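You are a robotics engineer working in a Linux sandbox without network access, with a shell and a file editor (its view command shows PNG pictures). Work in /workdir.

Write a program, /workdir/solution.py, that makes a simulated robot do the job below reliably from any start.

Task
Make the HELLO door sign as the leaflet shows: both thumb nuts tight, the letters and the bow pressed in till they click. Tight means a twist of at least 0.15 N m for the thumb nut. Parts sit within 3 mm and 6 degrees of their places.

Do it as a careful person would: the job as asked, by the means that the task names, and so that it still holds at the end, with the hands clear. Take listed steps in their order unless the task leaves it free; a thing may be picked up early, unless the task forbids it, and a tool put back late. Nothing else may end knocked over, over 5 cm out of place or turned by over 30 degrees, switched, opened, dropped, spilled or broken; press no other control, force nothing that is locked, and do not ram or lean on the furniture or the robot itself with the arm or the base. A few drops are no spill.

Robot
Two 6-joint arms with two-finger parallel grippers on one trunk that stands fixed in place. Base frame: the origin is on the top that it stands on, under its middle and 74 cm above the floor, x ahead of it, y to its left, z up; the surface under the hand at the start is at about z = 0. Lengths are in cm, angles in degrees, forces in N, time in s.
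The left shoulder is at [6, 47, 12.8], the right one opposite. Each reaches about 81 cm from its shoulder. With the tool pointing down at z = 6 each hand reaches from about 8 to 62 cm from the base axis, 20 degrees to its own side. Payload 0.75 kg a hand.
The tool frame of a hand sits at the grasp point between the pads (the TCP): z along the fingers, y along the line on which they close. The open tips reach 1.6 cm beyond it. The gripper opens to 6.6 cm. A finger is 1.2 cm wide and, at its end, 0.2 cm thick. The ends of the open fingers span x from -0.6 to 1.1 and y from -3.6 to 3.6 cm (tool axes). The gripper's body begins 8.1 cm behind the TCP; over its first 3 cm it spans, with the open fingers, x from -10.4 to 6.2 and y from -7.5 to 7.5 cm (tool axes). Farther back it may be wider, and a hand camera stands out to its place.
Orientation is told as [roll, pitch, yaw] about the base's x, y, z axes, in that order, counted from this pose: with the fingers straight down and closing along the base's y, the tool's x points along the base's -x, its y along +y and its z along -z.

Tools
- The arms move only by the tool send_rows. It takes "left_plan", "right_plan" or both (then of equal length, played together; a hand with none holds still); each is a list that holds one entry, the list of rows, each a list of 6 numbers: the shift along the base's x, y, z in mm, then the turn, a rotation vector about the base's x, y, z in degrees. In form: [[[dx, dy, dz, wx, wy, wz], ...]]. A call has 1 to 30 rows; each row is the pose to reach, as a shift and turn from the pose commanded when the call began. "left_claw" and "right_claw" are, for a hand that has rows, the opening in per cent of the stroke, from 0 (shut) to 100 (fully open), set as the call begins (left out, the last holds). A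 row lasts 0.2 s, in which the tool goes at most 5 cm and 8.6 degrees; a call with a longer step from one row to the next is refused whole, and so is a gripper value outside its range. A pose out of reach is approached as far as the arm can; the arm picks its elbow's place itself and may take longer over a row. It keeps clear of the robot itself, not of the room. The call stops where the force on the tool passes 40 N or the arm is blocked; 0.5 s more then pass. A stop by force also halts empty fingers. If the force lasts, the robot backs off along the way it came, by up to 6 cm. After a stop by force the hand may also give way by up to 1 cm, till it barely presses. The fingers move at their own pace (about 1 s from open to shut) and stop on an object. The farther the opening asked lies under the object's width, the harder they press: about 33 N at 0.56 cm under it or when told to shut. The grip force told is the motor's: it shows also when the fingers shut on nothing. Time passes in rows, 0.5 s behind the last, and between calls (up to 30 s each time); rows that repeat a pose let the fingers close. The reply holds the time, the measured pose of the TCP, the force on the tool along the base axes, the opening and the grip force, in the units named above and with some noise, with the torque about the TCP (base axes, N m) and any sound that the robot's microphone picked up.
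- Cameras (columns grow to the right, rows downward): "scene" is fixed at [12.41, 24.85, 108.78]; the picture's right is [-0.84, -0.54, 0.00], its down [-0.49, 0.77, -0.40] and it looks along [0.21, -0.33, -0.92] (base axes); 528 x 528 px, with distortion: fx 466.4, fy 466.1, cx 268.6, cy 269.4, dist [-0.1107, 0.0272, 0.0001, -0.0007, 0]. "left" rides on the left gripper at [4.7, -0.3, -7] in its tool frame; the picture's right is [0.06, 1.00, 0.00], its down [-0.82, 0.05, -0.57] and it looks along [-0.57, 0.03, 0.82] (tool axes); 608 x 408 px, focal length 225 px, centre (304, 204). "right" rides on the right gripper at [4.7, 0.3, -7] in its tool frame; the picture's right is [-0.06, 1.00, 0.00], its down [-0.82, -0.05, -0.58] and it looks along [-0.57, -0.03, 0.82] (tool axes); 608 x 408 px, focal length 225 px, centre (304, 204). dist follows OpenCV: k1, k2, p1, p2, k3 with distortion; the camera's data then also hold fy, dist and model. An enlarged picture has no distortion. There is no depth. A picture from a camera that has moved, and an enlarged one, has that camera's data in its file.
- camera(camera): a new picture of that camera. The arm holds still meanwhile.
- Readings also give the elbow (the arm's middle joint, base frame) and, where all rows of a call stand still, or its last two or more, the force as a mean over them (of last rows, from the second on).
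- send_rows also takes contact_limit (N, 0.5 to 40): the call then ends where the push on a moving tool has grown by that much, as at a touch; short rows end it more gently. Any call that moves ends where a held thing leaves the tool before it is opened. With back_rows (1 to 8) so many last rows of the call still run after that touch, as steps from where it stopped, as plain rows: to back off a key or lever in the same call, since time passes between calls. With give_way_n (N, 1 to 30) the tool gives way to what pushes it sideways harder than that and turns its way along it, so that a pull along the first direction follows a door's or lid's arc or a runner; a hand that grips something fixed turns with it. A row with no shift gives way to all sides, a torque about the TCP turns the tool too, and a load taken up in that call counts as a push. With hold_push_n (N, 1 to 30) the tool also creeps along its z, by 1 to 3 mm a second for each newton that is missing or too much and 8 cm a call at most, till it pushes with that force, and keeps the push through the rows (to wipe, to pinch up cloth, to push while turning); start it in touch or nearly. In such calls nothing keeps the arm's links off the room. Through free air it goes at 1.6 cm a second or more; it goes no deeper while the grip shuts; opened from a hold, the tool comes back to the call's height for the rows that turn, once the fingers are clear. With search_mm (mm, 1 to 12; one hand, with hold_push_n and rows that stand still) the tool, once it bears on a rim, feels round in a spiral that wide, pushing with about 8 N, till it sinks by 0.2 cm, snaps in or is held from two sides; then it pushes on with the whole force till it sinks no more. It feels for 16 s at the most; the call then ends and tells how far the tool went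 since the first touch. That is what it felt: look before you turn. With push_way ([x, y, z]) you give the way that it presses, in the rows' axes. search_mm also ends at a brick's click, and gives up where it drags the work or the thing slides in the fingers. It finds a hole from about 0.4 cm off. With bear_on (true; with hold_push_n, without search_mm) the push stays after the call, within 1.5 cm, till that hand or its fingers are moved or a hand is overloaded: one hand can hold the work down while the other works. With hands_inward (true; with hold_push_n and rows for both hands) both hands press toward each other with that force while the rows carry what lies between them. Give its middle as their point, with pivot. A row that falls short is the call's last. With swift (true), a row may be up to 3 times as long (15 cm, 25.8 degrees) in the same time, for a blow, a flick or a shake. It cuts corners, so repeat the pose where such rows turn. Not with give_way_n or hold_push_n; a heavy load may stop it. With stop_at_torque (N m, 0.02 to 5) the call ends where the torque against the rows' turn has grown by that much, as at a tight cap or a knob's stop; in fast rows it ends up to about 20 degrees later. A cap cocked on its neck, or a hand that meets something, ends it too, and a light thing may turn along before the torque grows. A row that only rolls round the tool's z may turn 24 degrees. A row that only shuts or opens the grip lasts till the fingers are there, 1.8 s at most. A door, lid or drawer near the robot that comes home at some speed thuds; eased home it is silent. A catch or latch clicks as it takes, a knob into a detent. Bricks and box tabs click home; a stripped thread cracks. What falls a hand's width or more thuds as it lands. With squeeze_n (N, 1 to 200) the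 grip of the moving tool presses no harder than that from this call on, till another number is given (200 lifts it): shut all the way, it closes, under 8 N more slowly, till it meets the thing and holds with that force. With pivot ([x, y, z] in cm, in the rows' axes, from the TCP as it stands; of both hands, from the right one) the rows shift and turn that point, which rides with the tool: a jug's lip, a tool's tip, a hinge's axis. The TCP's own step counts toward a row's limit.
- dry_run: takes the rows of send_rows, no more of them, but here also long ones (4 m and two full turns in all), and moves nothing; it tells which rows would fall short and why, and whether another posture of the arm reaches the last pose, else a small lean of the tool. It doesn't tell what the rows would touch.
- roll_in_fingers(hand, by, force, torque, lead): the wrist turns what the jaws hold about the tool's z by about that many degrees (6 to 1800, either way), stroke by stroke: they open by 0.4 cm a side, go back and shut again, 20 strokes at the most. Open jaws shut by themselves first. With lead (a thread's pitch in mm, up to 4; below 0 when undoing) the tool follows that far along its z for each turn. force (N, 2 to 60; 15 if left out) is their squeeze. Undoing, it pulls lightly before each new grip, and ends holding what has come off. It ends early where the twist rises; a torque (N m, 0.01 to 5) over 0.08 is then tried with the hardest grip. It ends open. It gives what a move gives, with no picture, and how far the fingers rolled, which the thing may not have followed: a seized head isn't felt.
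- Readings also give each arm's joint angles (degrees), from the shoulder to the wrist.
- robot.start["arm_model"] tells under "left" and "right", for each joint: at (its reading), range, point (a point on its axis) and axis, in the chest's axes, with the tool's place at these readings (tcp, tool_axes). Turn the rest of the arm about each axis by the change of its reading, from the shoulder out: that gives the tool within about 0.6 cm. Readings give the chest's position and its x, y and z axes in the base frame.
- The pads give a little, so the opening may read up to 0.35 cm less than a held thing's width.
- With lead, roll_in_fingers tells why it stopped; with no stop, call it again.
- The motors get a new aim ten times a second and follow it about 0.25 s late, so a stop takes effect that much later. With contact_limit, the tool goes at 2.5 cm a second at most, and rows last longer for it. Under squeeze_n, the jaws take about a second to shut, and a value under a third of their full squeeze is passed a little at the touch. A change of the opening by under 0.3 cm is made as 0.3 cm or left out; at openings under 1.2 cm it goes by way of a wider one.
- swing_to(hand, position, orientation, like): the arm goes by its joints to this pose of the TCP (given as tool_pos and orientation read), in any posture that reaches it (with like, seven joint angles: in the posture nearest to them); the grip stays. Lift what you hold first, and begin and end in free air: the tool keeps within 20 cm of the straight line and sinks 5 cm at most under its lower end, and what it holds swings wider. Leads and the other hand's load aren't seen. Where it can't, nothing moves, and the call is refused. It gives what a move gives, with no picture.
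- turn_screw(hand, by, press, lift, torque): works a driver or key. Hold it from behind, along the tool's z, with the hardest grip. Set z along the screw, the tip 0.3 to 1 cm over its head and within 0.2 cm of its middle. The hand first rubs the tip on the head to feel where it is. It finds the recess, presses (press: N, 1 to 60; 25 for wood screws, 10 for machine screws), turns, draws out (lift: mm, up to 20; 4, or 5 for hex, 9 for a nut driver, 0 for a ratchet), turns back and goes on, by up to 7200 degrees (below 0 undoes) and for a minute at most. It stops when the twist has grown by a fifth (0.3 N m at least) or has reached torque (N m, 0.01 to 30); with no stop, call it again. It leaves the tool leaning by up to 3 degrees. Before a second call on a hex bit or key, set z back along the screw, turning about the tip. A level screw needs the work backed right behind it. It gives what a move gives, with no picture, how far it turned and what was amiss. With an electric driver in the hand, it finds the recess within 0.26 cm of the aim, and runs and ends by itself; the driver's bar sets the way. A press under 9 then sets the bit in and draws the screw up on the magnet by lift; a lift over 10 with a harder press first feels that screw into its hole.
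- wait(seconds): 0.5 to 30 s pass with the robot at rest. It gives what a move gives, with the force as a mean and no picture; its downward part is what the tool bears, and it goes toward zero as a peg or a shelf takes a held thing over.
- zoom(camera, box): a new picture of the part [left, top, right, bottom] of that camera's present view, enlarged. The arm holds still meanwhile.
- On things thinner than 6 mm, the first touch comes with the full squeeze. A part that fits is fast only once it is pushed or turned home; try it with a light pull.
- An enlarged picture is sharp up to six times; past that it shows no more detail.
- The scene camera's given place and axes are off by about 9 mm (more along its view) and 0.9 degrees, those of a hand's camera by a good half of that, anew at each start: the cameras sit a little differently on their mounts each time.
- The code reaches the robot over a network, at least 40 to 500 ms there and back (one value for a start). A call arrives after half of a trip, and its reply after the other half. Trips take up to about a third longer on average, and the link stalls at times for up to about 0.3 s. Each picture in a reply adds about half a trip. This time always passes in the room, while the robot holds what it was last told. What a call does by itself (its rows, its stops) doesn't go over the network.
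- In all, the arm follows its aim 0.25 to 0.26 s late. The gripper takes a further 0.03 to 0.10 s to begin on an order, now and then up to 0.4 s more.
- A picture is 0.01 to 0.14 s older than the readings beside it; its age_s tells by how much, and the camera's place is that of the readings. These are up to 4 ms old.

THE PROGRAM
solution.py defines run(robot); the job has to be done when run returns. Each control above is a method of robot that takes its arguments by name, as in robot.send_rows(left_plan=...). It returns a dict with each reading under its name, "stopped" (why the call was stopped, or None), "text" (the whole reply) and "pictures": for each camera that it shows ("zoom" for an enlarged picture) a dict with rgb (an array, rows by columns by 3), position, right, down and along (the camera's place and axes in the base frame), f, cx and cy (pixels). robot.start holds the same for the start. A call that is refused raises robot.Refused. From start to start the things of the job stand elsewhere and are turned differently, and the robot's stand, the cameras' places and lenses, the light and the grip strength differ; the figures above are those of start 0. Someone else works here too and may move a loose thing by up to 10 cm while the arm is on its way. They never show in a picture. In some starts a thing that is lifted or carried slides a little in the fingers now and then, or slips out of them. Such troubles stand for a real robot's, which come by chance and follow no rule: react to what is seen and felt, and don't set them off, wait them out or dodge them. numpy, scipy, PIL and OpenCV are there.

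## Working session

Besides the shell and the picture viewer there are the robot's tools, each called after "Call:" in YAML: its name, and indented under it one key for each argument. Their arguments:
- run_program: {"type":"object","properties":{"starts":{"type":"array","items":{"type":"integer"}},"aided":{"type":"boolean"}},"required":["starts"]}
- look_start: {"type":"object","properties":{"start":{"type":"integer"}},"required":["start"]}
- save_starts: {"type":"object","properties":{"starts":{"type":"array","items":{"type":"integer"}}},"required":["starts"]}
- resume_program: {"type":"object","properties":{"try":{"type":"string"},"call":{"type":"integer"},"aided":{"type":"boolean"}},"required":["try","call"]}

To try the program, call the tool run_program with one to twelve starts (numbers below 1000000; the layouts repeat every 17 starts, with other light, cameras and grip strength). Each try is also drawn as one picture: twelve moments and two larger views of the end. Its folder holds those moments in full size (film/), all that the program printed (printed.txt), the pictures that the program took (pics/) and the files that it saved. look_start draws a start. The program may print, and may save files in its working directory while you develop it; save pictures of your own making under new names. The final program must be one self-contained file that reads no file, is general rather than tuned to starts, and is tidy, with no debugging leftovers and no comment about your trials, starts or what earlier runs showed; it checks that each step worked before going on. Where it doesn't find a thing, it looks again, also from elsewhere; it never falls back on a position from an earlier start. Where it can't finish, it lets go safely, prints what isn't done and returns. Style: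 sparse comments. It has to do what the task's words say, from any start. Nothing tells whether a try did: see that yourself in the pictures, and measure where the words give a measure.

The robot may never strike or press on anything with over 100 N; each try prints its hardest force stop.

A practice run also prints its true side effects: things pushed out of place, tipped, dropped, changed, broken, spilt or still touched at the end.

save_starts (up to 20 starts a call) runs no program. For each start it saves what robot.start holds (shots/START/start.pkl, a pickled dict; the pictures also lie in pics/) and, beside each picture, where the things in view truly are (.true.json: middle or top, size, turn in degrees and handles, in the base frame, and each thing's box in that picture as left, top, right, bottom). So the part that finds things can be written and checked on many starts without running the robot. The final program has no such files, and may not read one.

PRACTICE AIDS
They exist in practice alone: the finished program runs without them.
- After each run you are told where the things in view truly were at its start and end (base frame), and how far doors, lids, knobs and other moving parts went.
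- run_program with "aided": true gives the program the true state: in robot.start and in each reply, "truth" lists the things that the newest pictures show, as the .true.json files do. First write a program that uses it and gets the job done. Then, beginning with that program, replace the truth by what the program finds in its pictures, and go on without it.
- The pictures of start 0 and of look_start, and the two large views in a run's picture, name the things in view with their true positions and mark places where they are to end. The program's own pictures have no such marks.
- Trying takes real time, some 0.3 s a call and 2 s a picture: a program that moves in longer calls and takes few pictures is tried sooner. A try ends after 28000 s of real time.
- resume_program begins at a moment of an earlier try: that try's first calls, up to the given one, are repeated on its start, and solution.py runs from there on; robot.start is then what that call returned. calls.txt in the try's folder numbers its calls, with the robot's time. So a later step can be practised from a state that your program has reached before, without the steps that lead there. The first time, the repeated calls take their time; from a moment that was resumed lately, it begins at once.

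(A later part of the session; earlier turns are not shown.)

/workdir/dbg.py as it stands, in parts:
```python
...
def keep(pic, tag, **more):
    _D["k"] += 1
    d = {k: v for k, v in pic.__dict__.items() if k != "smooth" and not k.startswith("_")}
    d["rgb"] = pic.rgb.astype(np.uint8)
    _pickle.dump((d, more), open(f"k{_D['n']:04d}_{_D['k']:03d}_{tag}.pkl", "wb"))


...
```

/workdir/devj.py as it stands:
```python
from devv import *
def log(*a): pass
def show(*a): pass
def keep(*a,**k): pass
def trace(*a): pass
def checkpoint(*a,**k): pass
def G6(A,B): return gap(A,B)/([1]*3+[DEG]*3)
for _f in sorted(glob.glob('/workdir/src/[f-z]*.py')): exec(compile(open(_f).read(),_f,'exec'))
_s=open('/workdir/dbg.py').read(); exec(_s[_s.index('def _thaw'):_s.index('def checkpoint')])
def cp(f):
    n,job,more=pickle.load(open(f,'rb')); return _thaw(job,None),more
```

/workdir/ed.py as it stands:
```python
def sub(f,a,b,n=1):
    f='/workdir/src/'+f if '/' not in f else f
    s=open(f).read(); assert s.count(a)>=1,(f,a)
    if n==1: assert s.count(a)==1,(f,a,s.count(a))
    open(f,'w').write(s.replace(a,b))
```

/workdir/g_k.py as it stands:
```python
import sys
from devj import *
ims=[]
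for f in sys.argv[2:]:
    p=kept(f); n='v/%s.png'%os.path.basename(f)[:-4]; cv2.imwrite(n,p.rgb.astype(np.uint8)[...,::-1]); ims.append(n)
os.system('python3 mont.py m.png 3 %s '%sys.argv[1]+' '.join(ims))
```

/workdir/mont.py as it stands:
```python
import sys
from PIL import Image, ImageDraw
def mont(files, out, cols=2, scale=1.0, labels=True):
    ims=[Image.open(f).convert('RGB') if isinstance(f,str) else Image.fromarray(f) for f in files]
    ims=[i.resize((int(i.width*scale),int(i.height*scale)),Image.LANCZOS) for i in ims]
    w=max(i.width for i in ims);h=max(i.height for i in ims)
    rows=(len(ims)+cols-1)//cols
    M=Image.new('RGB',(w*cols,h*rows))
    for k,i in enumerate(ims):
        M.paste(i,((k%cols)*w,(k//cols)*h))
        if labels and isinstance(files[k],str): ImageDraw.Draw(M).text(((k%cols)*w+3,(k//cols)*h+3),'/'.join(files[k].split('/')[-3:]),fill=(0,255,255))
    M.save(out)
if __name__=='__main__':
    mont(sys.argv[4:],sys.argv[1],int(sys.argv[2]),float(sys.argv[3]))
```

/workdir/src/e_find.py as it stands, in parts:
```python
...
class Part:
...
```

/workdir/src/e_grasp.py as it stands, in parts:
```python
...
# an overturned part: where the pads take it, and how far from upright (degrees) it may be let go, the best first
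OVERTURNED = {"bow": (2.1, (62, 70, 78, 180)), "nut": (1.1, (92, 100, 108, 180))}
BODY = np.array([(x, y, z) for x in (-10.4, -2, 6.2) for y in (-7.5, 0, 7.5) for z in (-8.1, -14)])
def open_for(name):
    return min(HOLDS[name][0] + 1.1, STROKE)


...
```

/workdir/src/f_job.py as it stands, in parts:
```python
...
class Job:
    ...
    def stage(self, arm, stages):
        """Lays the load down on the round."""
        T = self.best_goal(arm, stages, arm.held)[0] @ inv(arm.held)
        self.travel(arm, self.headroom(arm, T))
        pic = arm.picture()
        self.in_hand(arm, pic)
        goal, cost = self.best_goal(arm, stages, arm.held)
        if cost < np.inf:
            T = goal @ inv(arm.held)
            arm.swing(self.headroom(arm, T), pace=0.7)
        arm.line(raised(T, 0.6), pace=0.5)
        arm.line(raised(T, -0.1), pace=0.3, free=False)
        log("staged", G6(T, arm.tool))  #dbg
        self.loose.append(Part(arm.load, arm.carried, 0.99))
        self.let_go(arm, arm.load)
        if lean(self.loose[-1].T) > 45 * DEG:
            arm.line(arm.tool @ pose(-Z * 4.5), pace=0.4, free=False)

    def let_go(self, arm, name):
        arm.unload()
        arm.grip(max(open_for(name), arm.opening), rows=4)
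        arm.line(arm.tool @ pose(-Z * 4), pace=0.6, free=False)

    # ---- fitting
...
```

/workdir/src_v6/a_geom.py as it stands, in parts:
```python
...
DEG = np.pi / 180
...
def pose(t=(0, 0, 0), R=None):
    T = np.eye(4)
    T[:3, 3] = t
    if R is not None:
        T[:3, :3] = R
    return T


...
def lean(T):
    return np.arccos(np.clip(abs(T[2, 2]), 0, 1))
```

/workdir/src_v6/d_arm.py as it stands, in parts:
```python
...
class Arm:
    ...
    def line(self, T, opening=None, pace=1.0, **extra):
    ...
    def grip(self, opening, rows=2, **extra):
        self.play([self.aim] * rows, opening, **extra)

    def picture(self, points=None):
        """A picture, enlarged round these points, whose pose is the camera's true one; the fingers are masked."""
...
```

Call:
resume_program:
  try: "036_start56"
  call: 625

```text
start 56: the program ran to its end; ended at 1312 s after 11 calls; force stops 0; side effects: none; picture: runs/039_start56/film.png
truly, at the start (base frame, cm): sign plank middle [50.5, 20.5, 1.5], turned -90.0 degrees; leaf spray middle [39.4, 25.6, 1.7], turned -86.0 degrees; thumb nut middle [56.8, -39.4, 1.1], turned -167.0 degrees; thumb nut middle [48.4, -46.0, 2.0], turned -66.0 degrees; h-shaped letter middle [51.0, -35.8, 1.8], turned 49.0 degrees; e-shaped letter middle [37.0, -42.6, 1.8], turned -153.0 degrees; l-shaped letter middle [25.7, -48.6, 1.8], turned -58.0 degrees; l-shaped letter middle [20.3, -30.2, 1.8], turned 94.0 degrees; o-shaped letter middle [22.2, -38.6, 1.8], turned -20.0 degrees; yellow bow middle [24.7, 14.9, 2.6], turned 73.0 degrees; door round middle [38.4, -9.0, 2.5], turned -90.0 degrees; sign board middle [38.0, -9.0, 1.4], turned -90.0 degrees; door sign leaflet middle [68.4, -15.0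, 13.3], turned -88.0 degrees
truly, at the end (base frame, cm): sign plank middle [36.0, -8.8, 2.7], turned -95.0 degrees; leaf spray middle [46.4, -9.7, 2.9], turned -94.0 degrees; thumb nut middle [37.0, 4.2, 4.4], turned -146.0 degrees; thumb nut middle [34.9, -21.9, 4.4], turned -157.0 degrees; h-shaped letter middle [36.7, -0.4, 3.7], turned 85.0 degrees; e-shaped letter middle [36.3, -4.6, 3.7], turned -94.0 degrees; l-shaped letter middle [36.0, -8.8, 3.7], turned -95.0 degrees; l-shaped letter middle [35.7, -13.0, 3.7], turned -95.0 degrees; o-shaped letter middle [35.3, -17.2, 3.7], turned 85.0 degrees; yellow bow middle [32.2, 5.6, 3.0], turned -115.0 degrees; door round middle [38.8, -9.1, 2.5], turned -95.0 degrees; sign board middle [38.1, -9.0, 1.4], turned -90.0 degrees
```

```bash
cd /workdir && cat x16.py && python3 - <<'EOF'
from ed import sub
sub('src/e_grasp.py','OVERTURNED = {"bow": (2.1,','OVERTURNED = {"bow": (2.4,')
sub('src/f_job.py','''        self.loose.append(Part(arm.load, arm.carried, 0.99))
        self.let_go(arm, arm.load)
        if lean(self.loose[-1].T) > 45 * DEG:
            arm.line(arm.tool @ pose(-Z * 4.5), pace=0.4, free=False)
''','''        self.loose.append(Part(arm.load, arm.carried, 0.99))
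        tipped = lean(arm.carried) > 45 * DEG
        tipped and keep(arm.picture(), "rel")  #dbg
        self.let_go(arm, arm.load)
        if tipped:
            keep(arm.picture(), "rel")  #dbg
            arm.line(arm.tool @ pose(-Z * 4.5), pace=0.4, free=False)
            keep(arm.picture(), "rel")  #dbg
''')
sub('src/f_job.py','''        arm.grip(max(open_for(name), arm.opening), rows=4)
''','''        arm.grip(max(open_for(name), arm.opening), rows=4)
        name == "bow" and keep(arm.picture(), "rel")  #dbg
''')
EOF
python3 build.py x16.py runs/035_start56/cp_step9.pkl
```

```text
def run(robot):
    j, more = restore(robot)
    a = j.right
    name, seat, finish = j.steps()[len(j.placed)]
    a.load = name
    j.loose = [p for p in j.loose if p.name != name]
    for b in (j.left, j.right):
        b.note(robot.start)
        b.lose_aim(b is a)
    try:
        j.recover(name, seat, j.right)
        for name, seat, finish in j.steps()[len(j.placed):]:
            j.install(name, seat, finish)
        print("done")
    except (Trouble, robot.Refused) as trouble:
        print(f"Stopped: {trouble}.")
    j.leave()
```

Call:
resume_program:
  try: "035_start56"
  call: 578

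```text
start 56: the program ran to its end; ended at 1293 s after 60 calls; force stops 0; side effects: none; picture: runs/040_start56/film.png
truly, at the start (base frame, cm): sign plank middle [50.5, 20.5, 1.5], turned -90.0 degrees; leaf spray middle [39.4, 25.6, 1.7], turned -86.0 degrees; thumb nut middle [56.8, -39.4, 1.1], turned -167.0 degrees; thumb nut middle [48.4, -46.0, 2.0], turned -66.0 degrees; h-shaped letter middle [51.0, -35.8, 1.8], turned 49.0 degrees; e-shaped letter middle [37.0, -42.6, 1.8], turned -153.0 degrees; l-shaped letter middle [25.7, -48.6, 1.8], turned -58.0 degrees; l-shaped letter middle [20.3, -30.2, 1.8], turned 94.0 degrees; o-shaped letter middle [22.2, -38.6, 1.8], turned -20.0 degrees; yellow bow middle [24.7, 14.9, 2.6], turned 73.0 degrees; door round middle [38.4, -9.0, 2.5], turned -90.0 degrees; sign board middle [38.0, -9.0, 1.4], turned -90.0 degrees; door sign leaflet middle [68.4, -15.0, 13.3], turned -88.0 degrees
truly, at the end (base frame, cm): sign plank middle [35.1, -9.0, 2.7], turned -90.0 degrees; leaf spray middle [45.6, -9.0, 2.9], turned -90.0 degrees; thumb nut middle [35.0, 4.1, 4.4], turned -140.0 degrees; thumb nut middle [35.1, -22.1, 4.4], turned -152.0 degrees; h-shaped letter middle [35.1, -0.6, 3.7], turned 90.0 degrees; e-shaped letter middle [35.1, -4.8, 3.7], turned -89.0 degrees; l-shaped letter middle [35.1, -9.0, 3.7], turned -90.0 degrees; l-shaped letter middle [35.2, -13.2, 3.7], turned -90.0 degrees; o-shaped letter middle [35.2, -17.4, 3.7], turned 90.0 degrees; yellow bow middle [44.4, -9.0, 4.2], turned -90.0 degrees
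done
```

```bash
cd /workdir && cut -c1-200 runs/040_start56/log.txt | head -24; python3 g_k.py 0.8 $(ls runs/040_start56/k*_rel.pkl | sed -n 2,7p)
```

```text
[571 1201s] round 0.77 313 [ 0.04 -0.04  0.01 -0.04 -0.14 -0.25] [0.03 0.01 0.02 0.09 0.13 0.1 ]
[572 1201s] seated? bow 0.15 246 [-0.92 -1.83 -1.18 -2.3  -1.29  0.28]
[576 1209s] inspect bow [39.5  -6.42  5.22] [('bow', 0.82, array([39.51, -6.4 ,  5.28]), 38)]
[577 1209s] stance [(0.93, array([0.6 , 0.09, 0.79])), (0.7, array([-0.42, -0.09, -0.9 ]))]
[579 1215s] pre-grasp bow 11.0 0.9 [-0.06  0.19 -0.11 -0.43 -0.18  0.02] 37.8 5.17 [23.91 11.82 -2.51]
[581 1218s] at grasp [-0.02 -0.04 -0.16  0.04  0.21 -0.13]
[582 1221s] gripped 1.35 [ 0.12 -0.14 -0.32  0.02  0.59 -0.22]
[586 1228s] in hand bow 0.71 123 [ 0.07 -0.28  0.   -3.51 -2.78  1.85] [0.89 1.08 0.21]
[589 1234s] staged [ 0.25  0.21 -0.19 -0.23  0.41 -0.09]
[595 1242s] inspect bow [26.17 -5.48  4.59] [('bow', 0.93, array([25.6 , -6.05,  4.57]), 24)]
[596 1242s] stance [(0.93, array([-0.35, -0.21,  0.91])), (0.68, array([ 0.51,  0.32, -0.8 ]))]
[598 1247s] pre-grasp bow 1.4 0.87 [-0.16 -0.09 -0.16 -0.84 -0.14 -0.13] 23.3 4.46 [0. 0. 0.]
[601 1253s] at grasp [ 0.07 -0.02  0.04 -0.06 -0.07 -0.02]
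[602 1255s] gripped 1.17 [ 0.08  0.01  0.02 -0.06 -0.08 -0.02]
[603 1257s] checkpoint held9
[606 1262s] round 0.96 220 [ 0.02  0.05 -0.03 -0.04 -0.08 -0.04] [0.07 0.01 0.01 0.08 0.15 0.15]
[607 1262s] in hand bow 0.92 201 [-0.08  0.01  0.    0.09  0.55 -0.08] [0.26 0.22 0.08]
[607 1262s] mouth 0.99 77 [-0.1  -0.    0.01  0.   -0.01  0.  ] [0.01 0.01 0.03 0.11 0.11 0.11]
[607 1262s] sign 0.87 636 [-0.05  0.   -0.01 -0.06 -0.11  0.08] [0.02 0.01 0.01 0.05 0.09 0.1 ]
[610 1266s] in hand bow 0.93 159 [ 0.01  0.01 -0.03  0.16 -0.13  0.07] [0.32 0.29 0.12]
[611 1266s] sign 0.75 482 [-0.15 -0.03  0.04  0.02 -0.02  0.07] [0.02 0.01 0.01 0.07 0.09 0.12]
[611 1266s] HOVER bow [-0.1  -0.03  0.05  0.    0.   -0.  ]
[619 1280s] PECK bow 0.22 [44.59 -7.04] [-10.   -9.8  -3.8]
[619 1280s] ENTERED bow 0 [ 0.02  0.03  1.36 -0.2  -0.37  0.04]
```

View /workdir/m.png

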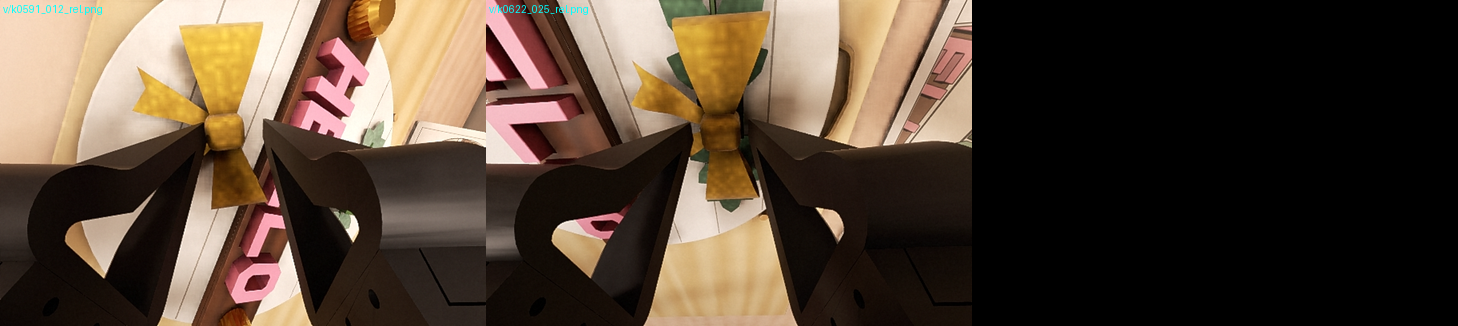

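```bash
cd /workdir && python3 - <<'EOF'
from ed import sub
sub('src/f_job.py','''        name == "bow" and keep(arm.picture(), "rel")  #dbg
''','')
EOF
python3 build.py dev; cat g_det.py; ls shots | head -50 | tr '\n' ' '; cat summ.py
```

```text
from g_col import *
import time
from multiprocessing import Pool
def one(a):
    n,tag,f=a
    p=kept(f); things,_=truth(n); out=[]
    cy=-14 if n==4 else -9
    allowed=lambda q: 0.9 if 10<q[0]<68 and not (q[0]>57 and abs(q[1]-cy+2)<24) and norm(q[:2]-(37.5,cy))>15 else None
    at=(38,22) if 'L' in tag else (38,-42)
    for names in ([['plank'],['leaf'],['bow']] if 'L' in tag else [['nut'],LETTERS]):
        t=time.time(); parts=search(p,names,at,26,allowed); t=time.time()-t
        tr=[x for x in things if x[0] in list(names)]
        for q in parts:
            x=min(tr,key=lambda x:norm(x[1][:2]-q.middle[:2])); d=norm(x[1][:2]-q.middle[:2])
            per={'H':180,'O':180,'leaf':180}.get(q.name,360); dy=((heading(q.T)-x[2])/DEG+per/2)%per-per/2
            ok=d<4 and x[0]==q.name and (abs(dy)<15 or q.name=='nut')
            out.append((n,tag,q.name,'ok' if ok else 'WRONG' if d<4 else 'FALSE',round(q.score,2),x[0],round(dy),round(lean(q.T)/DEG),x[3],q.middle.round(1),round(t,1)))
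        for x in tr:
            if all(norm(x[1][:2]-q.middle[:2])>4 for q in parts) and p.sees(p.project(x[1]),p.hidden,15): out.append((n,tag,x[0],'MISS',0,'',0,0,x[3],x[1],round(t,1)))
    return out
if __name__=='__main__':
    cv2.setNumThreads(1)
    R=sum(Pool(2).map(one,list(allpics())),[])
    for k in ('plank','leaf','bow','nut','H','E','L','O'):
        for tg in ('scene','hand'):
            s=[r[4] for r in R if r[2]==k and r[3]=='ok' and tg in r[1]]; print(k,tg,len(s),np.percentile(s,[0,10,50]) if s else '','t',max([r[-1] for r in R if r[2]==k]))
    for r in R:
        if r[3]!='ok': print(*r)
0 1 10 11 12 13 14 15 16 2 3 4 5 6 7 8 9 import sys,glob,re,collections
for d in sorted(glob.glob(f'runs/{sys.argv[1]}_start*'),key=lambda d:int(d.split('start')[1])):
    try: L=open(d+'/log.txt').read().split('\n')
    except FileNotFoundError: print(d,open(d+'/printed.txt').read().strip()[:100]); continue
    c=lambda s:sum(s in l for l in L)
    ent=[(l.split()[3],int(l.split()[4])) for l in L if ' ENTERED ' in l]
    print(d[5:],L[-2].split(']')[0]+']','slip',[l.split()[-1] for l in L if ' SLIP ' in l],'picks',c('gripped'),'insp',c('] inspect'),'staged',c('] staged'),'felt',c('] felt'),'retry',[e for e in ent if e[1]],'survey',c('survey'),'reach',c('out of reach, approached as far as the arm can:'),'fstop',c('force on the tool'),'thud',c('thud'),'|',open(d+'/printed.txt').read().strip()[:80])
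```

```bash
cd /workdir && timeout 560 python3 g_det.py 2>&1 | cut -c1-150 | tail -50
```

```text
plank scene 9 [0.74  0.868 0.92 ] t 0.8
plank hand 11 [0.9  0.91 0.92] t 0.8
leaf scene 9 [0.86  0.868 0.9  ] t 0.8
leaf hand 11 [0.84 0.86 0.87] t 0.8
bow scene 9 [0.83 0.87 0.89] t 2.2
bow hand 6 [0.82  0.835 0.865] t 2.2
nut scene 16 [0.91 0.91 0.94] t 0.2
nut hand 24 [0.85  0.896 0.945] t 0.2
H scene 8 [0.92  0.934 0.945] t 1.7
H hand 13 [0.83  0.868 0.91 ] t 1.7
E scene 7 [0.93 0.93 0.94] t 1.7
E hand 13 [0.85  0.872 0.9  ] t 1.7
L scene 17 [0.81  0.904 0.95 ] t 1.7
L hand 29 [0.89 0.91 0.94] t 1.7
O scene 8 [0.9   0.928 0.95 ] t 1.7
O hand 13 [0.84  0.902 0.93 ] t 1.7
0 handR nut FALSE 0.63 nut -80 1 0 [ 23.2 -17.4   2. ] 0.2
0 handR L WRONG 0.85 H -176 2 0 [ 55.7 -33.8   1.7] 1.5
0 handR L WRONG 0.63 L 170 4 0 [ 56.4 -44.    1.7] 1.5
1 sceneR O MISS 0  0 0 25 [ 49.1 -55.6   1.6] 1.6
10 handR L WRONG 0.7 L -77 1 18 [ 17.4 -36.9   1.8] 0.8
12 sceneR E MISS 0  0 0 15 [ 44.3 -56.6   1.4] 1.6
12 handR nut FALSE 0.61 nut -22 0 0 [ 25.8 -20.2   1.9] 0.2
12 handR nut FALSE 0.6 nut -22 0 0 [ 24.5 -28.8   2.2] 0.2
12 handR nut MISS 0  0 0 0 [ 19.2 -27.8   1.1] 0.2
12 handR L WRONG 0.8 O -105 3 0 [ 51.4 -37.9   1.8] 1.3
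12 handL bow MISS 0  0 0 55 [23.1 19.1  3.1] 2.2
15 sceneR nut MISS 0  0 0 0 [ 38.7 -47.    2. ] 0.2
15 sceneR L WRONG 0.64 E -4 7 18 [ 42.8 -53.8   1.7] 1.0
15 sceneR H MISS 0  0 0 0 [ 53.3 -47.4   1.8] 1.0
15 sceneR L MISS 0  0 0 0 [ 38.9 -37.8   1.8] 1.0
15 handR O MISS 0  0 0 0 [ 21.4 -43.4   1.8] 1.3
6 sceneR nut MISS 0  0 0 0 [ 47.6 -52.4   2. ] 0.2
```

Call:
run_program:
  starts: [62,63,64,65,66,67,68,69,70,71,72,73]

```text
start 62: the program ran to its end; ended at 1176 s after 577 calls; force stops 0; side effects: none; picture: runs/041_start62/film.png
truly, at the start (base frame, cm): sign plank middle [50.5, 20.5, 1.5], turned -90.0 degrees; leaf spray middle [39.5, 21.0, 1.7], turned -86.0 degrees; thumb nut middle [36.0, -51.5, 2.0], turned -86.0 degrees; thumb nut middle [40.1, -56.3, 1.1], turned 117.0 degrees; h-shaped letter middle [26.2, -42.8, 1.8], turned 35.0 degrees; e-shaped letter middle [47.0, -57.2, 1.3], turned -174.0 degrees; l-shaped letter middle [54.6, -32.1, 1.8], turned 164.0 degrees; l-shaped letter middle [17.9, -28.3, 1.0], turned 109.0 degrees; o-shaped letter middle [54.0, -45.3, 1.8], turned 5.0 degrees; yellow bow middle [18.0, 17.7, 1.7], turned 3.0 degrees; door round middle [38.4, -9.0, 2.5], turned -90.0 degrees
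truly, at the end (base frame, cm): sign plank middle [35.6, -9.3, 2.7], turned -87.0 degrees; leaf spray middle [46.0, -8.7, 2.9], turned 93.0 degrees; thumb nut middle [36.2, -22.4, 4.4], turned 175.0 degrees; thumb nut middle [34.8, 3.7, 4.4], turned 118.0 degrees; h-shaped letter middle [35.1, -0.9, 3.7], turned -86.0 degrees; e-shaped letter middle [35.3, -5.1, 3.7], turned -87.0 degrees; l-shaped letter middle [35.8, -13.5, 3.7], turned -86.0 degrees; l-shaped letter middle [35.6, -9.3, 3.7], turned -87.0 degrees; o-shaped letter middle [36.1, -17.6, 3.7], turned -86.0 degrees; yellow bow middle [44.8, -8.8, 4.2], turned -87.0 degrees
The sign is made.

start 63: the program ran to its end; ended at 1129 s after 595 calls; force stops 0; side effects: none; picture: runs/041_start63/film.png
truly, at the start (base frame, cm): sign plank middle [50.5, 20.5, 1.5], turned -90.0 degrees; leaf spray middle [39.5, 21.0, 1.7], turned -86.0 degrees; thumb nut middle [36.5, -34.6, 2.0], turned 90.0 degrees; thumb nut middle [19.2, -27.8, 1.1], turned 22.0 degrees; h-shaped letter middle [36.0, -47.3, 1.8], turned -129.0 degrees; e-shaped letter middle [44.3, -56.5, 1.4], turned 6.0 degrees; l-shaped letter middle [25.3, -29.6, 1.8], turned 1.0 degrees; l-shaped letter middle [51.5, -30.6, 1.8], turned 76.0 degrees; o-shaped letter middle [52.5, -40.7, 1.8], turned 50.0 degrees; yellow bow middle [23.1, 19.1, 3.1], turned 139.0 degrees; door round middle [38.4, -9.0, 2.5], turned -90.0 degrees; sign board middle [38.0, -9.0, 1.4], turned -90.0 degrees
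truly, at the end (base frame, cm): sign plank middle [35.4, -9.5, 2.7], turned -89.0 degrees; leaf spray middle [46.0, -9.3, 2.9], turned 91.0 degrees; thumb nut middle [35.6, -22.5, 4.4], turned 1.0 degrees; thumb nut middle [35.3, 3.7, 4.4], turned 33.0 degrees; h-shaped letter middle [35.3, -1.1, 3.7], turned -89.0 degrees; e-shaped letter middle [35.4, -5.3, 3.7], turned -89.0 degrees; l-shaped letter middle [35.4, -9.5, 3.7], turned -89.0 degrees; l-shaped letter middle [35.5, -13.7, 3.7], turned -90.0 degrees; o-shaped letter middle [35.6, -17.9, 3.7], turned -90.0 degrees; yellow bow middle [44.7, -9.3, 4.2], turned -89.0 degrees
The sign is made.

start 64: the program ran to its end; ended at 1131 s after 597 calls; force stops 0; side effects: none; picture: runs/041_start64/film.png
truly, at the start (base frame, cm): sign plank middle [47.8, 29.4, 1.5], turned -90.0 degrees; leaf spray middle [35.3, 19.4, 1.7], turned 121.0 degrees; thumb nut middle [22.9, -38.7, 2.0], turned -165.0 degrees; thumb nut middle [31.4, -50.4, 2.0], turned -10.0 degrees; h-shaped letter middle [54.2, -50.4, 1.8], turned 66.0 degrees; e-shaped letter middle [33.3, -31.5, 1.8], turned 29.0 degrees; l-shaped letter middle [25.0, -47.9, 1.8], turned 154.0 degrees; l-shaped letter middle [44.8, -50.4, 1.8], turned -83.0 degrees; o-shaped letter middle [41.7, -42.0, 1.8], turned -164.0 degrees; yellow bow middle [20.9, 19.6, 1.6], turned 106.0 degrees; door round middle [38.4, -9.0, 2.5], turned -90.0 degrees; sign board middle [38.0, -9.0, 1.4], turned -90.0 degrees; door sign leaflet middle [68.6, -5.6, 13.3], turned -88.0 degrees
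truly, at the end (base frame, cm): sign plank middle [35.3, -8.9, 2.7], turned -88.0 degrees; leaf spray middle [45.8, -8.7, 2.9], turned 91.0 degrees; thumb nut middle [35.6, -22.0, 4.4], turned 101.0 degrees; thumb nut middle [34.9, 4.1, 4.4], turned 14.0 degrees; h-shaped letter middle [35.0, -0.5, 3.7], turned 91.0 degrees; e-shaped letter middle [35.1, -4.7, 3.7], turned -89.0 degrees; l-shaped letter middle [35.4, -13.1, 3.7], turned -89.0 degrees; l-shaped letter middle [35.3, -8.9, 3.7], turned -89.0 degrees; o-shaped letter middle [35.5, -17.3, 3.7], turned 92.0 degrees; yellow bow middle [44.5, -8.7, 4.2], turned -89.0 degrees
The sign is made.

start 65: the program ran to its end; ended at 1103 s after 592 calls; force stops 0; side effects: none; picture: runs/041_start65/film.png
truly, at the start (base frame, cm): sign plank middle [50.5, 20.5, 1.5], turned -90.0 degrees; leaf spray middle [40.3, 22.9, 1.7], turned -72.0 degrees; thumb nut middle [31.3, -29.6, 2.0], turned -68.0 degrees; thumb nut middle [40.3, -31.2, 2.0], turned 164.0 degrees; h-shaped letter middle [29.6, -42.3, 1.8], turned -91.0 degrees; e-shaped letter middle [25.7, -49.2, 1.8], turned 163.0 degrees; l-shaped letter middle [37.4, -40.9, 1.8], turned 180.0 degrees; l-shaped letter middle [37.0, -56.2, 1.5], turned 149.0 degrees; o-shaped letter middle [51.3, -32.0, 1.8], turned 96.0 degrees; yellow bow middle [19.8, 21.9, 1.8], turned -117.0 degrees; door round middle [38.4, -9.0, 2.5], turned -90.0 degrees; sign board middle [38.0, -9.0, 1.4], turned -90.0 degrees
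truly, at the end (base frame, cm): sign plank middle [35.7, -9.7, 2.7], turned -89.0 degrees; leaf spray middle [46.2, -9.4, 2.9], turned 91.0 degrees; thumb nut middle [35.9, -22.8, 4.4], turned -170.0 degrees; thumb nut middle [35.5, 3.4, 4.4], turned 114.0 degrees; h-shaped letter middle [35.5, -1.3, 3.7], turned -89.0 degrees; e-shaped letter middle [35.6, -5.5, 3.7], turned -89.0 degrees; l-shaped letter middle [35.7, -9.7, 3.7], turned -89.0 degrees; l-shaped letter middle [35.8, -13.9, 3.7], turned -88.0 degrees; o-shaped letter middle [35.9, -18.1, 3.7], turned -89.0 degrees; yellow bow middle [45.0, -9.5, 4.2], turned -89.0 degrees
The sign is made.

start 66: the program ran to its end; ended at 1101 s after 585 calls; force stops 0; side effects: none; picture: runs/041_start66/film.png
truly, at the start (base frame, cm): sign plank middle [56.2, 27.5, 1.5], turned -179.0 degrees; leaf spray middle [34.5, 17.6, 1.7], turned -88.0 degrees; thumb nut middle [38.7, -47.0, 2.0], turned -81.0 degrees; thumb nut middle [20.8, -30.8, 2.0], turned 154.0 degrees; h-shaped letter middle [53.3, -47.4, 1.8], turned 132.0 degrees; e-shaped letter middle [43.1, -55.6, 1.6], turned 123.0 degrees; l-shaped letter middle [49.1, -38.4, 1.8], turned 103.0 degrees; l-shaped letter middle [38.9, -37.8, 1.8], turned 37.0 degrees; o-shaped letter middle [21.4, -43.4, 1.8], turned -122.0 degrees; yellow bow middle [20.8, 12.2, 2.5], turned -179.0 degrees; door round middle [38.4, -9.0, 2.5], turned -90.0 degrees; sign board middle [38.0, -9.0, 1.4], turned -90.0 degrees
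truly, at the end (base frame, cm): sign plank middle [35.8, -9.2, 2.7], turned -90.0 degrees; leaf spray middle [46.3, -9.2, 2.9], turned -90.0 degrees; thumb nut middle [35.8, 3.9, 4.4], turned -48.0 degrees; thumb nut middle [35.8, -22.3, 4.4], turned 59.0 degrees; h-shaped letter middle [35.8, -0.8, 3.7], turned 90.0 degrees; e-shaped letter middle [35.8, -5.0, 3.7], turned -90.0 degrees; l-shaped letter middle [35.8, -9.2, 3.7], turned -90.0 degrees; l-shaped letter middle [35.8, -13.4, 3.7], turned -90.0 degrees; o-shaped letter middle [35.8, -17.6, 3.7], turned 90.0 degrees; yellow bow middle [45.1, -9.2, 4.2], turned -90.0 degrees
The sign is made.

start 67: the program ran to its end; ended at 1344 s after 602 calls; force stops 0; side effects: none; picture: runs/041_start67/film.png
truly, at the start (base frame, cm): sign plank middle [50.5, 20.5, 1.5], turned -90.0 degrees; leaf spray middle [39.5, 21.0, 1.7], turned -86.0 degrees; thumb nut middle [49.3, -54.3, 2.0], turned -165.0 degrees; thumb nut middle [39.2, -53.8, 2.0], turned 130.0 degrees; h-shaped letter middle [31.5, -48.4, 1.8], turned 59.0 degrees; e-shaped letter middle [35.7, -31.5, 1.8], turned 126.0 degrees; l-shaped letter middle [18.2, -37.9, 0.9], turned -173.0 degrees; l-shaped letter middle [49.6, -31.9, 1.8], turned 74.0 degrees; o-shaped letter middle [55.3, -49.8, 1.8], turned -150.0 degrees; yellow bow middle [23.0, 17.3, 2.7], turned 11.0 degrees; door round middle [38.4, -9.0, 2.5], turned -90.0 degrees; sign board middle [38.0, -9.0, 1.4], turned -90.0 degrees; door sign leaflet middle [67.5, -8.5, 13.3], turned -91.0 degrees
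truly, at the end (base frame, cm): sign plank middle [35.4, -9.4, 2.7], turned -89.0 degrees; leaf spray middle [45.8, -9.3, 2.9], turned -89.0 degrees; thumb nut middle [35.5, -22.4, 4.4], turned 103.0 degrees; thumb nut middle [35.2, 3.8, 4.4], turned -170.0 degrees; h-shaped letter middle [35.3, -1.0, 3.7], turned 91.0 degrees; e-shaped letter middle [35.4, -5.2, 3.7], turned -89.0 degrees; l-shaped letter middle [35.5, -13.6, 3.7], turned -89.0 degrees; l-shaped letter middle [35.4, -9.4, 3.7], turned -90.0 degrees; o-shaped letter middle [35.5, -17.8, 3.7], turned 90.0 degrees; yellow bow middle [44.7, -9.2, 4.2], turned -90.0 degrees
The sign is made.

start 68: the program ran to its end; ended at 1299 s after 596 calls; force stops 0; side effects: none; picture: runs/041_start68/film.png
truly, at the start (base frame, cm): sign plank middle [50.5, 20.5, 1.5], turned -90.0 degrees; leaf spray middle [37.3, 24.5, 1.7], turned -52.0 degrees; thumb nut middle [40.2, -47.6, 2.0], turned 76.0 degrees; h-shaped letter middle [55.4, -34.4, 1.8], turned 94.0 degrees; e-shaped letter middle [46.3, -49.0, 1.8], turned -136.0 degrees; l-shaped letter middle [59.0, -41.6, 0.9], turned -36.0 degrees; l-shaped letter middle [28.0, -45.6, 1.8], turned 47.0 degrees; o-shaped letter middle [50.2, -42.2, 1.8], turned 53.0 degrees; yellow bow middle [18.3, 12.4, 1.7], turned -173.0 degrees; door round middle [38.4, -9.0, 2.5], turned -90.0 degrees; sign board middle [38.0, -9.0, 1.4], turned -90.0 degrees
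truly, at the end (base frame, cm): sign plank middle [35.4, -9.2, 2.7], turned -87.0 degrees; leaf spray middle [45.9, -8.5, 2.9], turned 93.0 degrees; thumb nut middle [36.1, -22.2, 4.4], turned -21.0 degrees; thumb nut middle [34.6, 3.9, 4.4], turned 89.0 degrees; h-shaped letter middle [34.9, -0.9, 3.7], turned -86.0 degrees; e-shaped letter middle [35.1, -5.0, 3.7], turned -87.0 degrees; l-shaped letter middle [35.6, -13.4, 3.7], turned -86.0 degrees; l-shaped letter middle [35.4, -9.2, 3.7], turned -87.0 degrees; o-shaped letter middle [35.9, -17.6, 3.7], turned -87.0 degrees; yellow bow middle [44.6, -8.6, 4.2], turned -87.0 degrees
The sign is made.

start 69: the program ran to its end; ended at 1228 s after 585 calls; force stops 0; side effects: none; picture: runs/041_start69/film.png
truly, at the start (base frame, cm): sign plank middle [50.5, 20.5, 1.5], turned -90.0 degrees; leaf spray middle [39.5, 21.0, 1.7], turned -86.0 degrees; thumb nut middle [28.2, -49.5, 2.0], turned 70.0 degrees; thumb nut middle [53.3, -35.9, 2.0], turned 112.0 degrees; h-shaped letter middle [51.4, -30.5, 1.8], turned 100.0 degrees; e-shaped letter middle [52.8, -46.5, 1.8], turned 135.0 degrees; l-shaped letter middle [43.9, -34.1, 1.8], turned -113.0 degrees; l-shaped letter middle [25.6, -33.1, 1.8], turned 68.0 degrees; o-shaped letter middle [49.1, -55.6, 1.6], turned 78.0 degrees; yellow bow middle [31.8, 16.2, 2.2], turned 89.0 degrees; door round middle [38.4, -9.0, 2.5], turned -90.0 degrees; sign board middle [38.0, -9.0, 1.4], turned -90.0 degrees
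truly, at the end (base frame, cm): sign plank middle [35.2, -8.7, 2.7], turned -90.0 degrees; leaf spray middle [45.7, -8.8, 2.9], turned 90.0 degrees; thumb nut middle [35.2, -21.9, 4.4], turned -22.0 degrees; thumb nut middle [35.3, 4.3, 4.4], turned 130.0 degrees; h-shaped letter middle [35.2, -0.3, 3.7], turned 90.0 degrees; e-shaped letter middle [35.2, -4.5, 3.7], turned -90.0 degrees; l-shaped letter middle [35.2, -8.7, 3.7], turned -90.0 degrees; l-shaped letter middle [35.2, -12.9, 3.7], turned -89.0 degrees; o-shaped letter middle [35.2, -17.1, 3.7], turned -90.0 degrees; yellow bow middle [44.5, -8.8, 4.2], turned -90.0 degrees
The sign is made.

start 70: the program ran to its end; ended at 644 s after 394 calls; force stops 2, the hardest at 40 N; side effects: none; picture: runs/041_start70/film.png
truly, at the start (base frame, cm): sign plank middle [50.5, 20.5, 1.5], turned -90.0 degrees; leaf spray middle [39.5, 21.0, 1.7], turned -86.0 degrees; thumb nut middle [36.0, -34.4, 2.0], turned -151.0 degrees; thumb nut middle [32.8, -42.9, 2.0], turned 10.0 degrees; h-shaped letter middle [28.2, -49.3, 1.8], turned -95.0 degrees; e-shaped letter middle [37.3, -27.8, 1.8], turned 96.0 degrees; l-shaped letter middle [50.7, -51.9, 1.8], turned -113.0 degrees; l-shaped letter middle [18.1, -42.1, 0.9], turned -168.0 degrees; o-shaped letter middle [42.0, -41.6, 1.8], turned 52.0 degrees; yellow bow middle [24.7, 22.6, 2.2], turned 178.0 degrees; door round middle [38.4, -9.0, 2.5], turned -90.0 degrees; sign board middle [38.0, -9.0, 1.4], turned -90.0 degrees
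truly, at the end (base frame, cm): sign plank middle [32.1, -45.2, 4.6], turned -30.0 degrees; leaf spray middle [39.5, 21.0, 1.7], turned -86.0 degrees; thumb nut middle [36.5, -31.9, 2.0], turned -21.0 degrees; thumb nut middle [43.5, -51.8, 6.4], turned -117.0 degrees; e-shaped letter middle [40.1, -32.3, 1.8], turned 141.0 degrees; l-shaped letter middle [50.7, -51.9, 1.8], turned -113.0 degrees; l-shaped letter middle [18.7, -51.1, 0.9], turned -180.0 degrees; yellow bow middle [24.7, 22.6, 2.2], turned 178.0 degrees; door round middle [33.5, -42.7, 4.4], turned -30.0 degrees
Stopped: the round is not to be seen. Not fitted: nut, nut, H, E, L, L, O, leaf, bow

start 71: the program ran to its end; ended at 1187 s after 555 calls; force stops 0; side effects: none; picture: runs/041_start71/film.png
truly, at the start (base frame, cm): sign plank middle [50.5, 20.5, 1.5], turned -90.0 degrees; leaf spray middle [37.9, 25.5, 1.7], turned 80.0 degrees; thumb nut middle [26.0, -44.8, 2.0], turned -132.0 degrees; thumb nut middle [46.6, -54.3, 2.0], turned -168.0 degrees; h-shaped letter middle [56.2, -35.4, 1.6], turned -76.0 degrees; e-shaped letter middle [34.6, -34.1, 1.8], turned -116.0 degrees; l-shaped letter middle [36.2, -54.0, 1.8], turned -28.0 degrees; l-shaped letter middle [45.4, -44.1, 1.8], turned 90.0 degrees; o-shaped letter middle [25.8, -28.8, 1.8], turned 104.0 degrees; yellow bow middle [23.1, 13.0, 2.2], turned -28.0 degrees; door round middle [38.4, -9.0, 2.5], turned -90.0 degrees; sign board middle [38.0, -9.0, 1.4], turned -90.0 degrees
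truly, at the end (base frame, cm): sign plank middle [35.8, -9.3, 2.7], turned -89.0 degrees; leaf spray middle [46.3, -9.2, 2.9], turned -89.0 degrees; thumb nut middle [35.7, 3.8, 4.4], turned -170.0 degrees; thumb nut middle [35.9, -22.4, 4.4], turned 105.0 degrees; h-shaped letter middle [35.7, -0.9, 3.7], turned -90.0 degrees; e-shaped letter middle [35.8, -5.1, 3.7], turned -90.0 degrees; l-shaped letter middle [35.9, -13.5, 3.7], turned -89.0 degrees; l-shaped letter middle [35.8, -9.3, 3.7], turned -88.0 degrees; o-shaped letter middle [35.9, -17.7, 3.7], turned -90.0 degrees; yellow bow middle [45.1, -9.2, 4.2], turned -89.0 degrees
The sign is made.

start 72: the program ran to its end; ended at 1011 s after 519 calls; force stops 0; side effects: none; picture: runs/041_start72/film.png
truly, at the start (base frame, cm): sign plank middle [49.3, 21.6, 1.5], turned 93.0 degrees; leaf spray middle [36.0, 12.9, 1.7], turned -51.0 degrees; thumb nut middle [52.4, -35.5, 2.0], turned 153.0 degrees; thumb nut middle [35.2, -35.5, 2.0], turned -178.0 degrees; h-shaped letter middle [35.9, -55.6, 1.8], turned -42.0 degrees; e-shaped letter middle [23.4, -36.3, 1.8], turned 179.0 degrees; l-shaped letter middle [40.6, -38.9, 1.8], turned -154.0 degrees; l-shaped letter middle [53.8, -55.3, 1.8], turned 169.0 degrees; o-shaped letter middle [27.9, -55.4, 1.8], turned 6.0 degrees; yellow bow middle [19.8, 11.9, 2.5], turned 178.0 degrees; door round middle [38.4, -14.0, 2.5], turned -90.0 degrees; sign board middle [38.0, -14.0, 1.4], turned -90.0 degrees
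truly, at the end (base frame, cm): sign plank middle [35.5, -13.8, 2.7], turned -89.0 degrees; leaf spray middle [45.9, -13.7, 2.9], turned -90.0 degrees; thumb nut middle [35.4, -0.7, 4.4], turned -87.0 degrees; thumb nut middle [35.5, -26.9, 4.4], turned 84.0 degrees; h-shaped letter middle [35.4, -5.4, 3.7], turned -89.0 degrees; e-shaped letter middle [35.4, -9.6, 3.7], turned -90.0 degrees; l-shaped letter middle [35.5, -13.8, 3.7], turned -90.0 degrees; l-shaped letter middle [35.5, -18.0, 3.7], turned -89.0 degrees; o-shaped letter middle [35.5, -22.2, 3.7], turned -90.0 degrees; yellow bow middle [44.7, -13.7, 4.2], turned -90.0 degrees; door round middle [38.3, -13.8, 2.5], turned -90.0 degrees; sign board middle [38.1, -13.9, 1.4], turned -90.0 degrees
The sign is made.

start 73: the program ran to its end; ended at 1054 s after 546 calls; force stops 0; side effects: none; picture: runs/041_start73/film.png
truly, at the start (base frame, cm): sign plank middle [50.5, 20.5, 1.5], turned -90.0 degrees; leaf spray middle [39.4, 25.6, 1.7], turned -86.0 degrees; thumb nut middle [56.8, -39.4, 1.1], turned -167.0 degrees; thumb nut middle [48.4, -46.0, 2.0], turned -66.0 degrees; h-shaped letter middle [51.0, -35.8, 1.8], turned 49.0 degrees; e-shaped letter middle [37.0, -42.6, 1.8], turned -153.0 degrees; l-shaped letter middle [25.7, -48.6, 1.8], turned -58.0 degrees; l-shaped letter middle [20.3, -30.2, 1.8], turned 94.0 degrees; o-shaped letter middle [22.2, -38.6, 1.8], turned -20.0 degrees; yellow bow middle [24.7, 14.9, 2.6], turned 73.0 degrees; door round middle [38.4, -9.0, 2.5], turned -90.0 degrees; sign board middle [38.0, -9.0, 1.4], turned -90.0 degrees
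truly, at the end (base frame, cm): sign plank middle [35.2, -9.0, 2.7], turned -89.0 degrees; leaf spray middle [45.7, -8.6, 2.9], turned 92.0 degrees; thumb nut middle [34.9, 4.1, 4.4], turned 131.0 degrees; thumb nut middle [35.6, -22.0, 4.4], turned -169.0 degrees; h-shaped letter middle [35.0, -0.6, 3.7], turned 91.0 degrees; e-shaped letter middle [35.1, -4.8, 3.7], turned -89.0 degrees; l-shaped letter middle [35.2, -9.0, 3.7], turned -89.0 degrees; l-shaped letter middle [35.3, -13.2, 3.7], turned -88.0 degrees; o-shaped letter middle [35.4, -17.4, 3.7], turned 91.0 degrees; yellow bow middle [44.5, -8.7, 4.2], turned -88.0 degrees
The sign is made.
```

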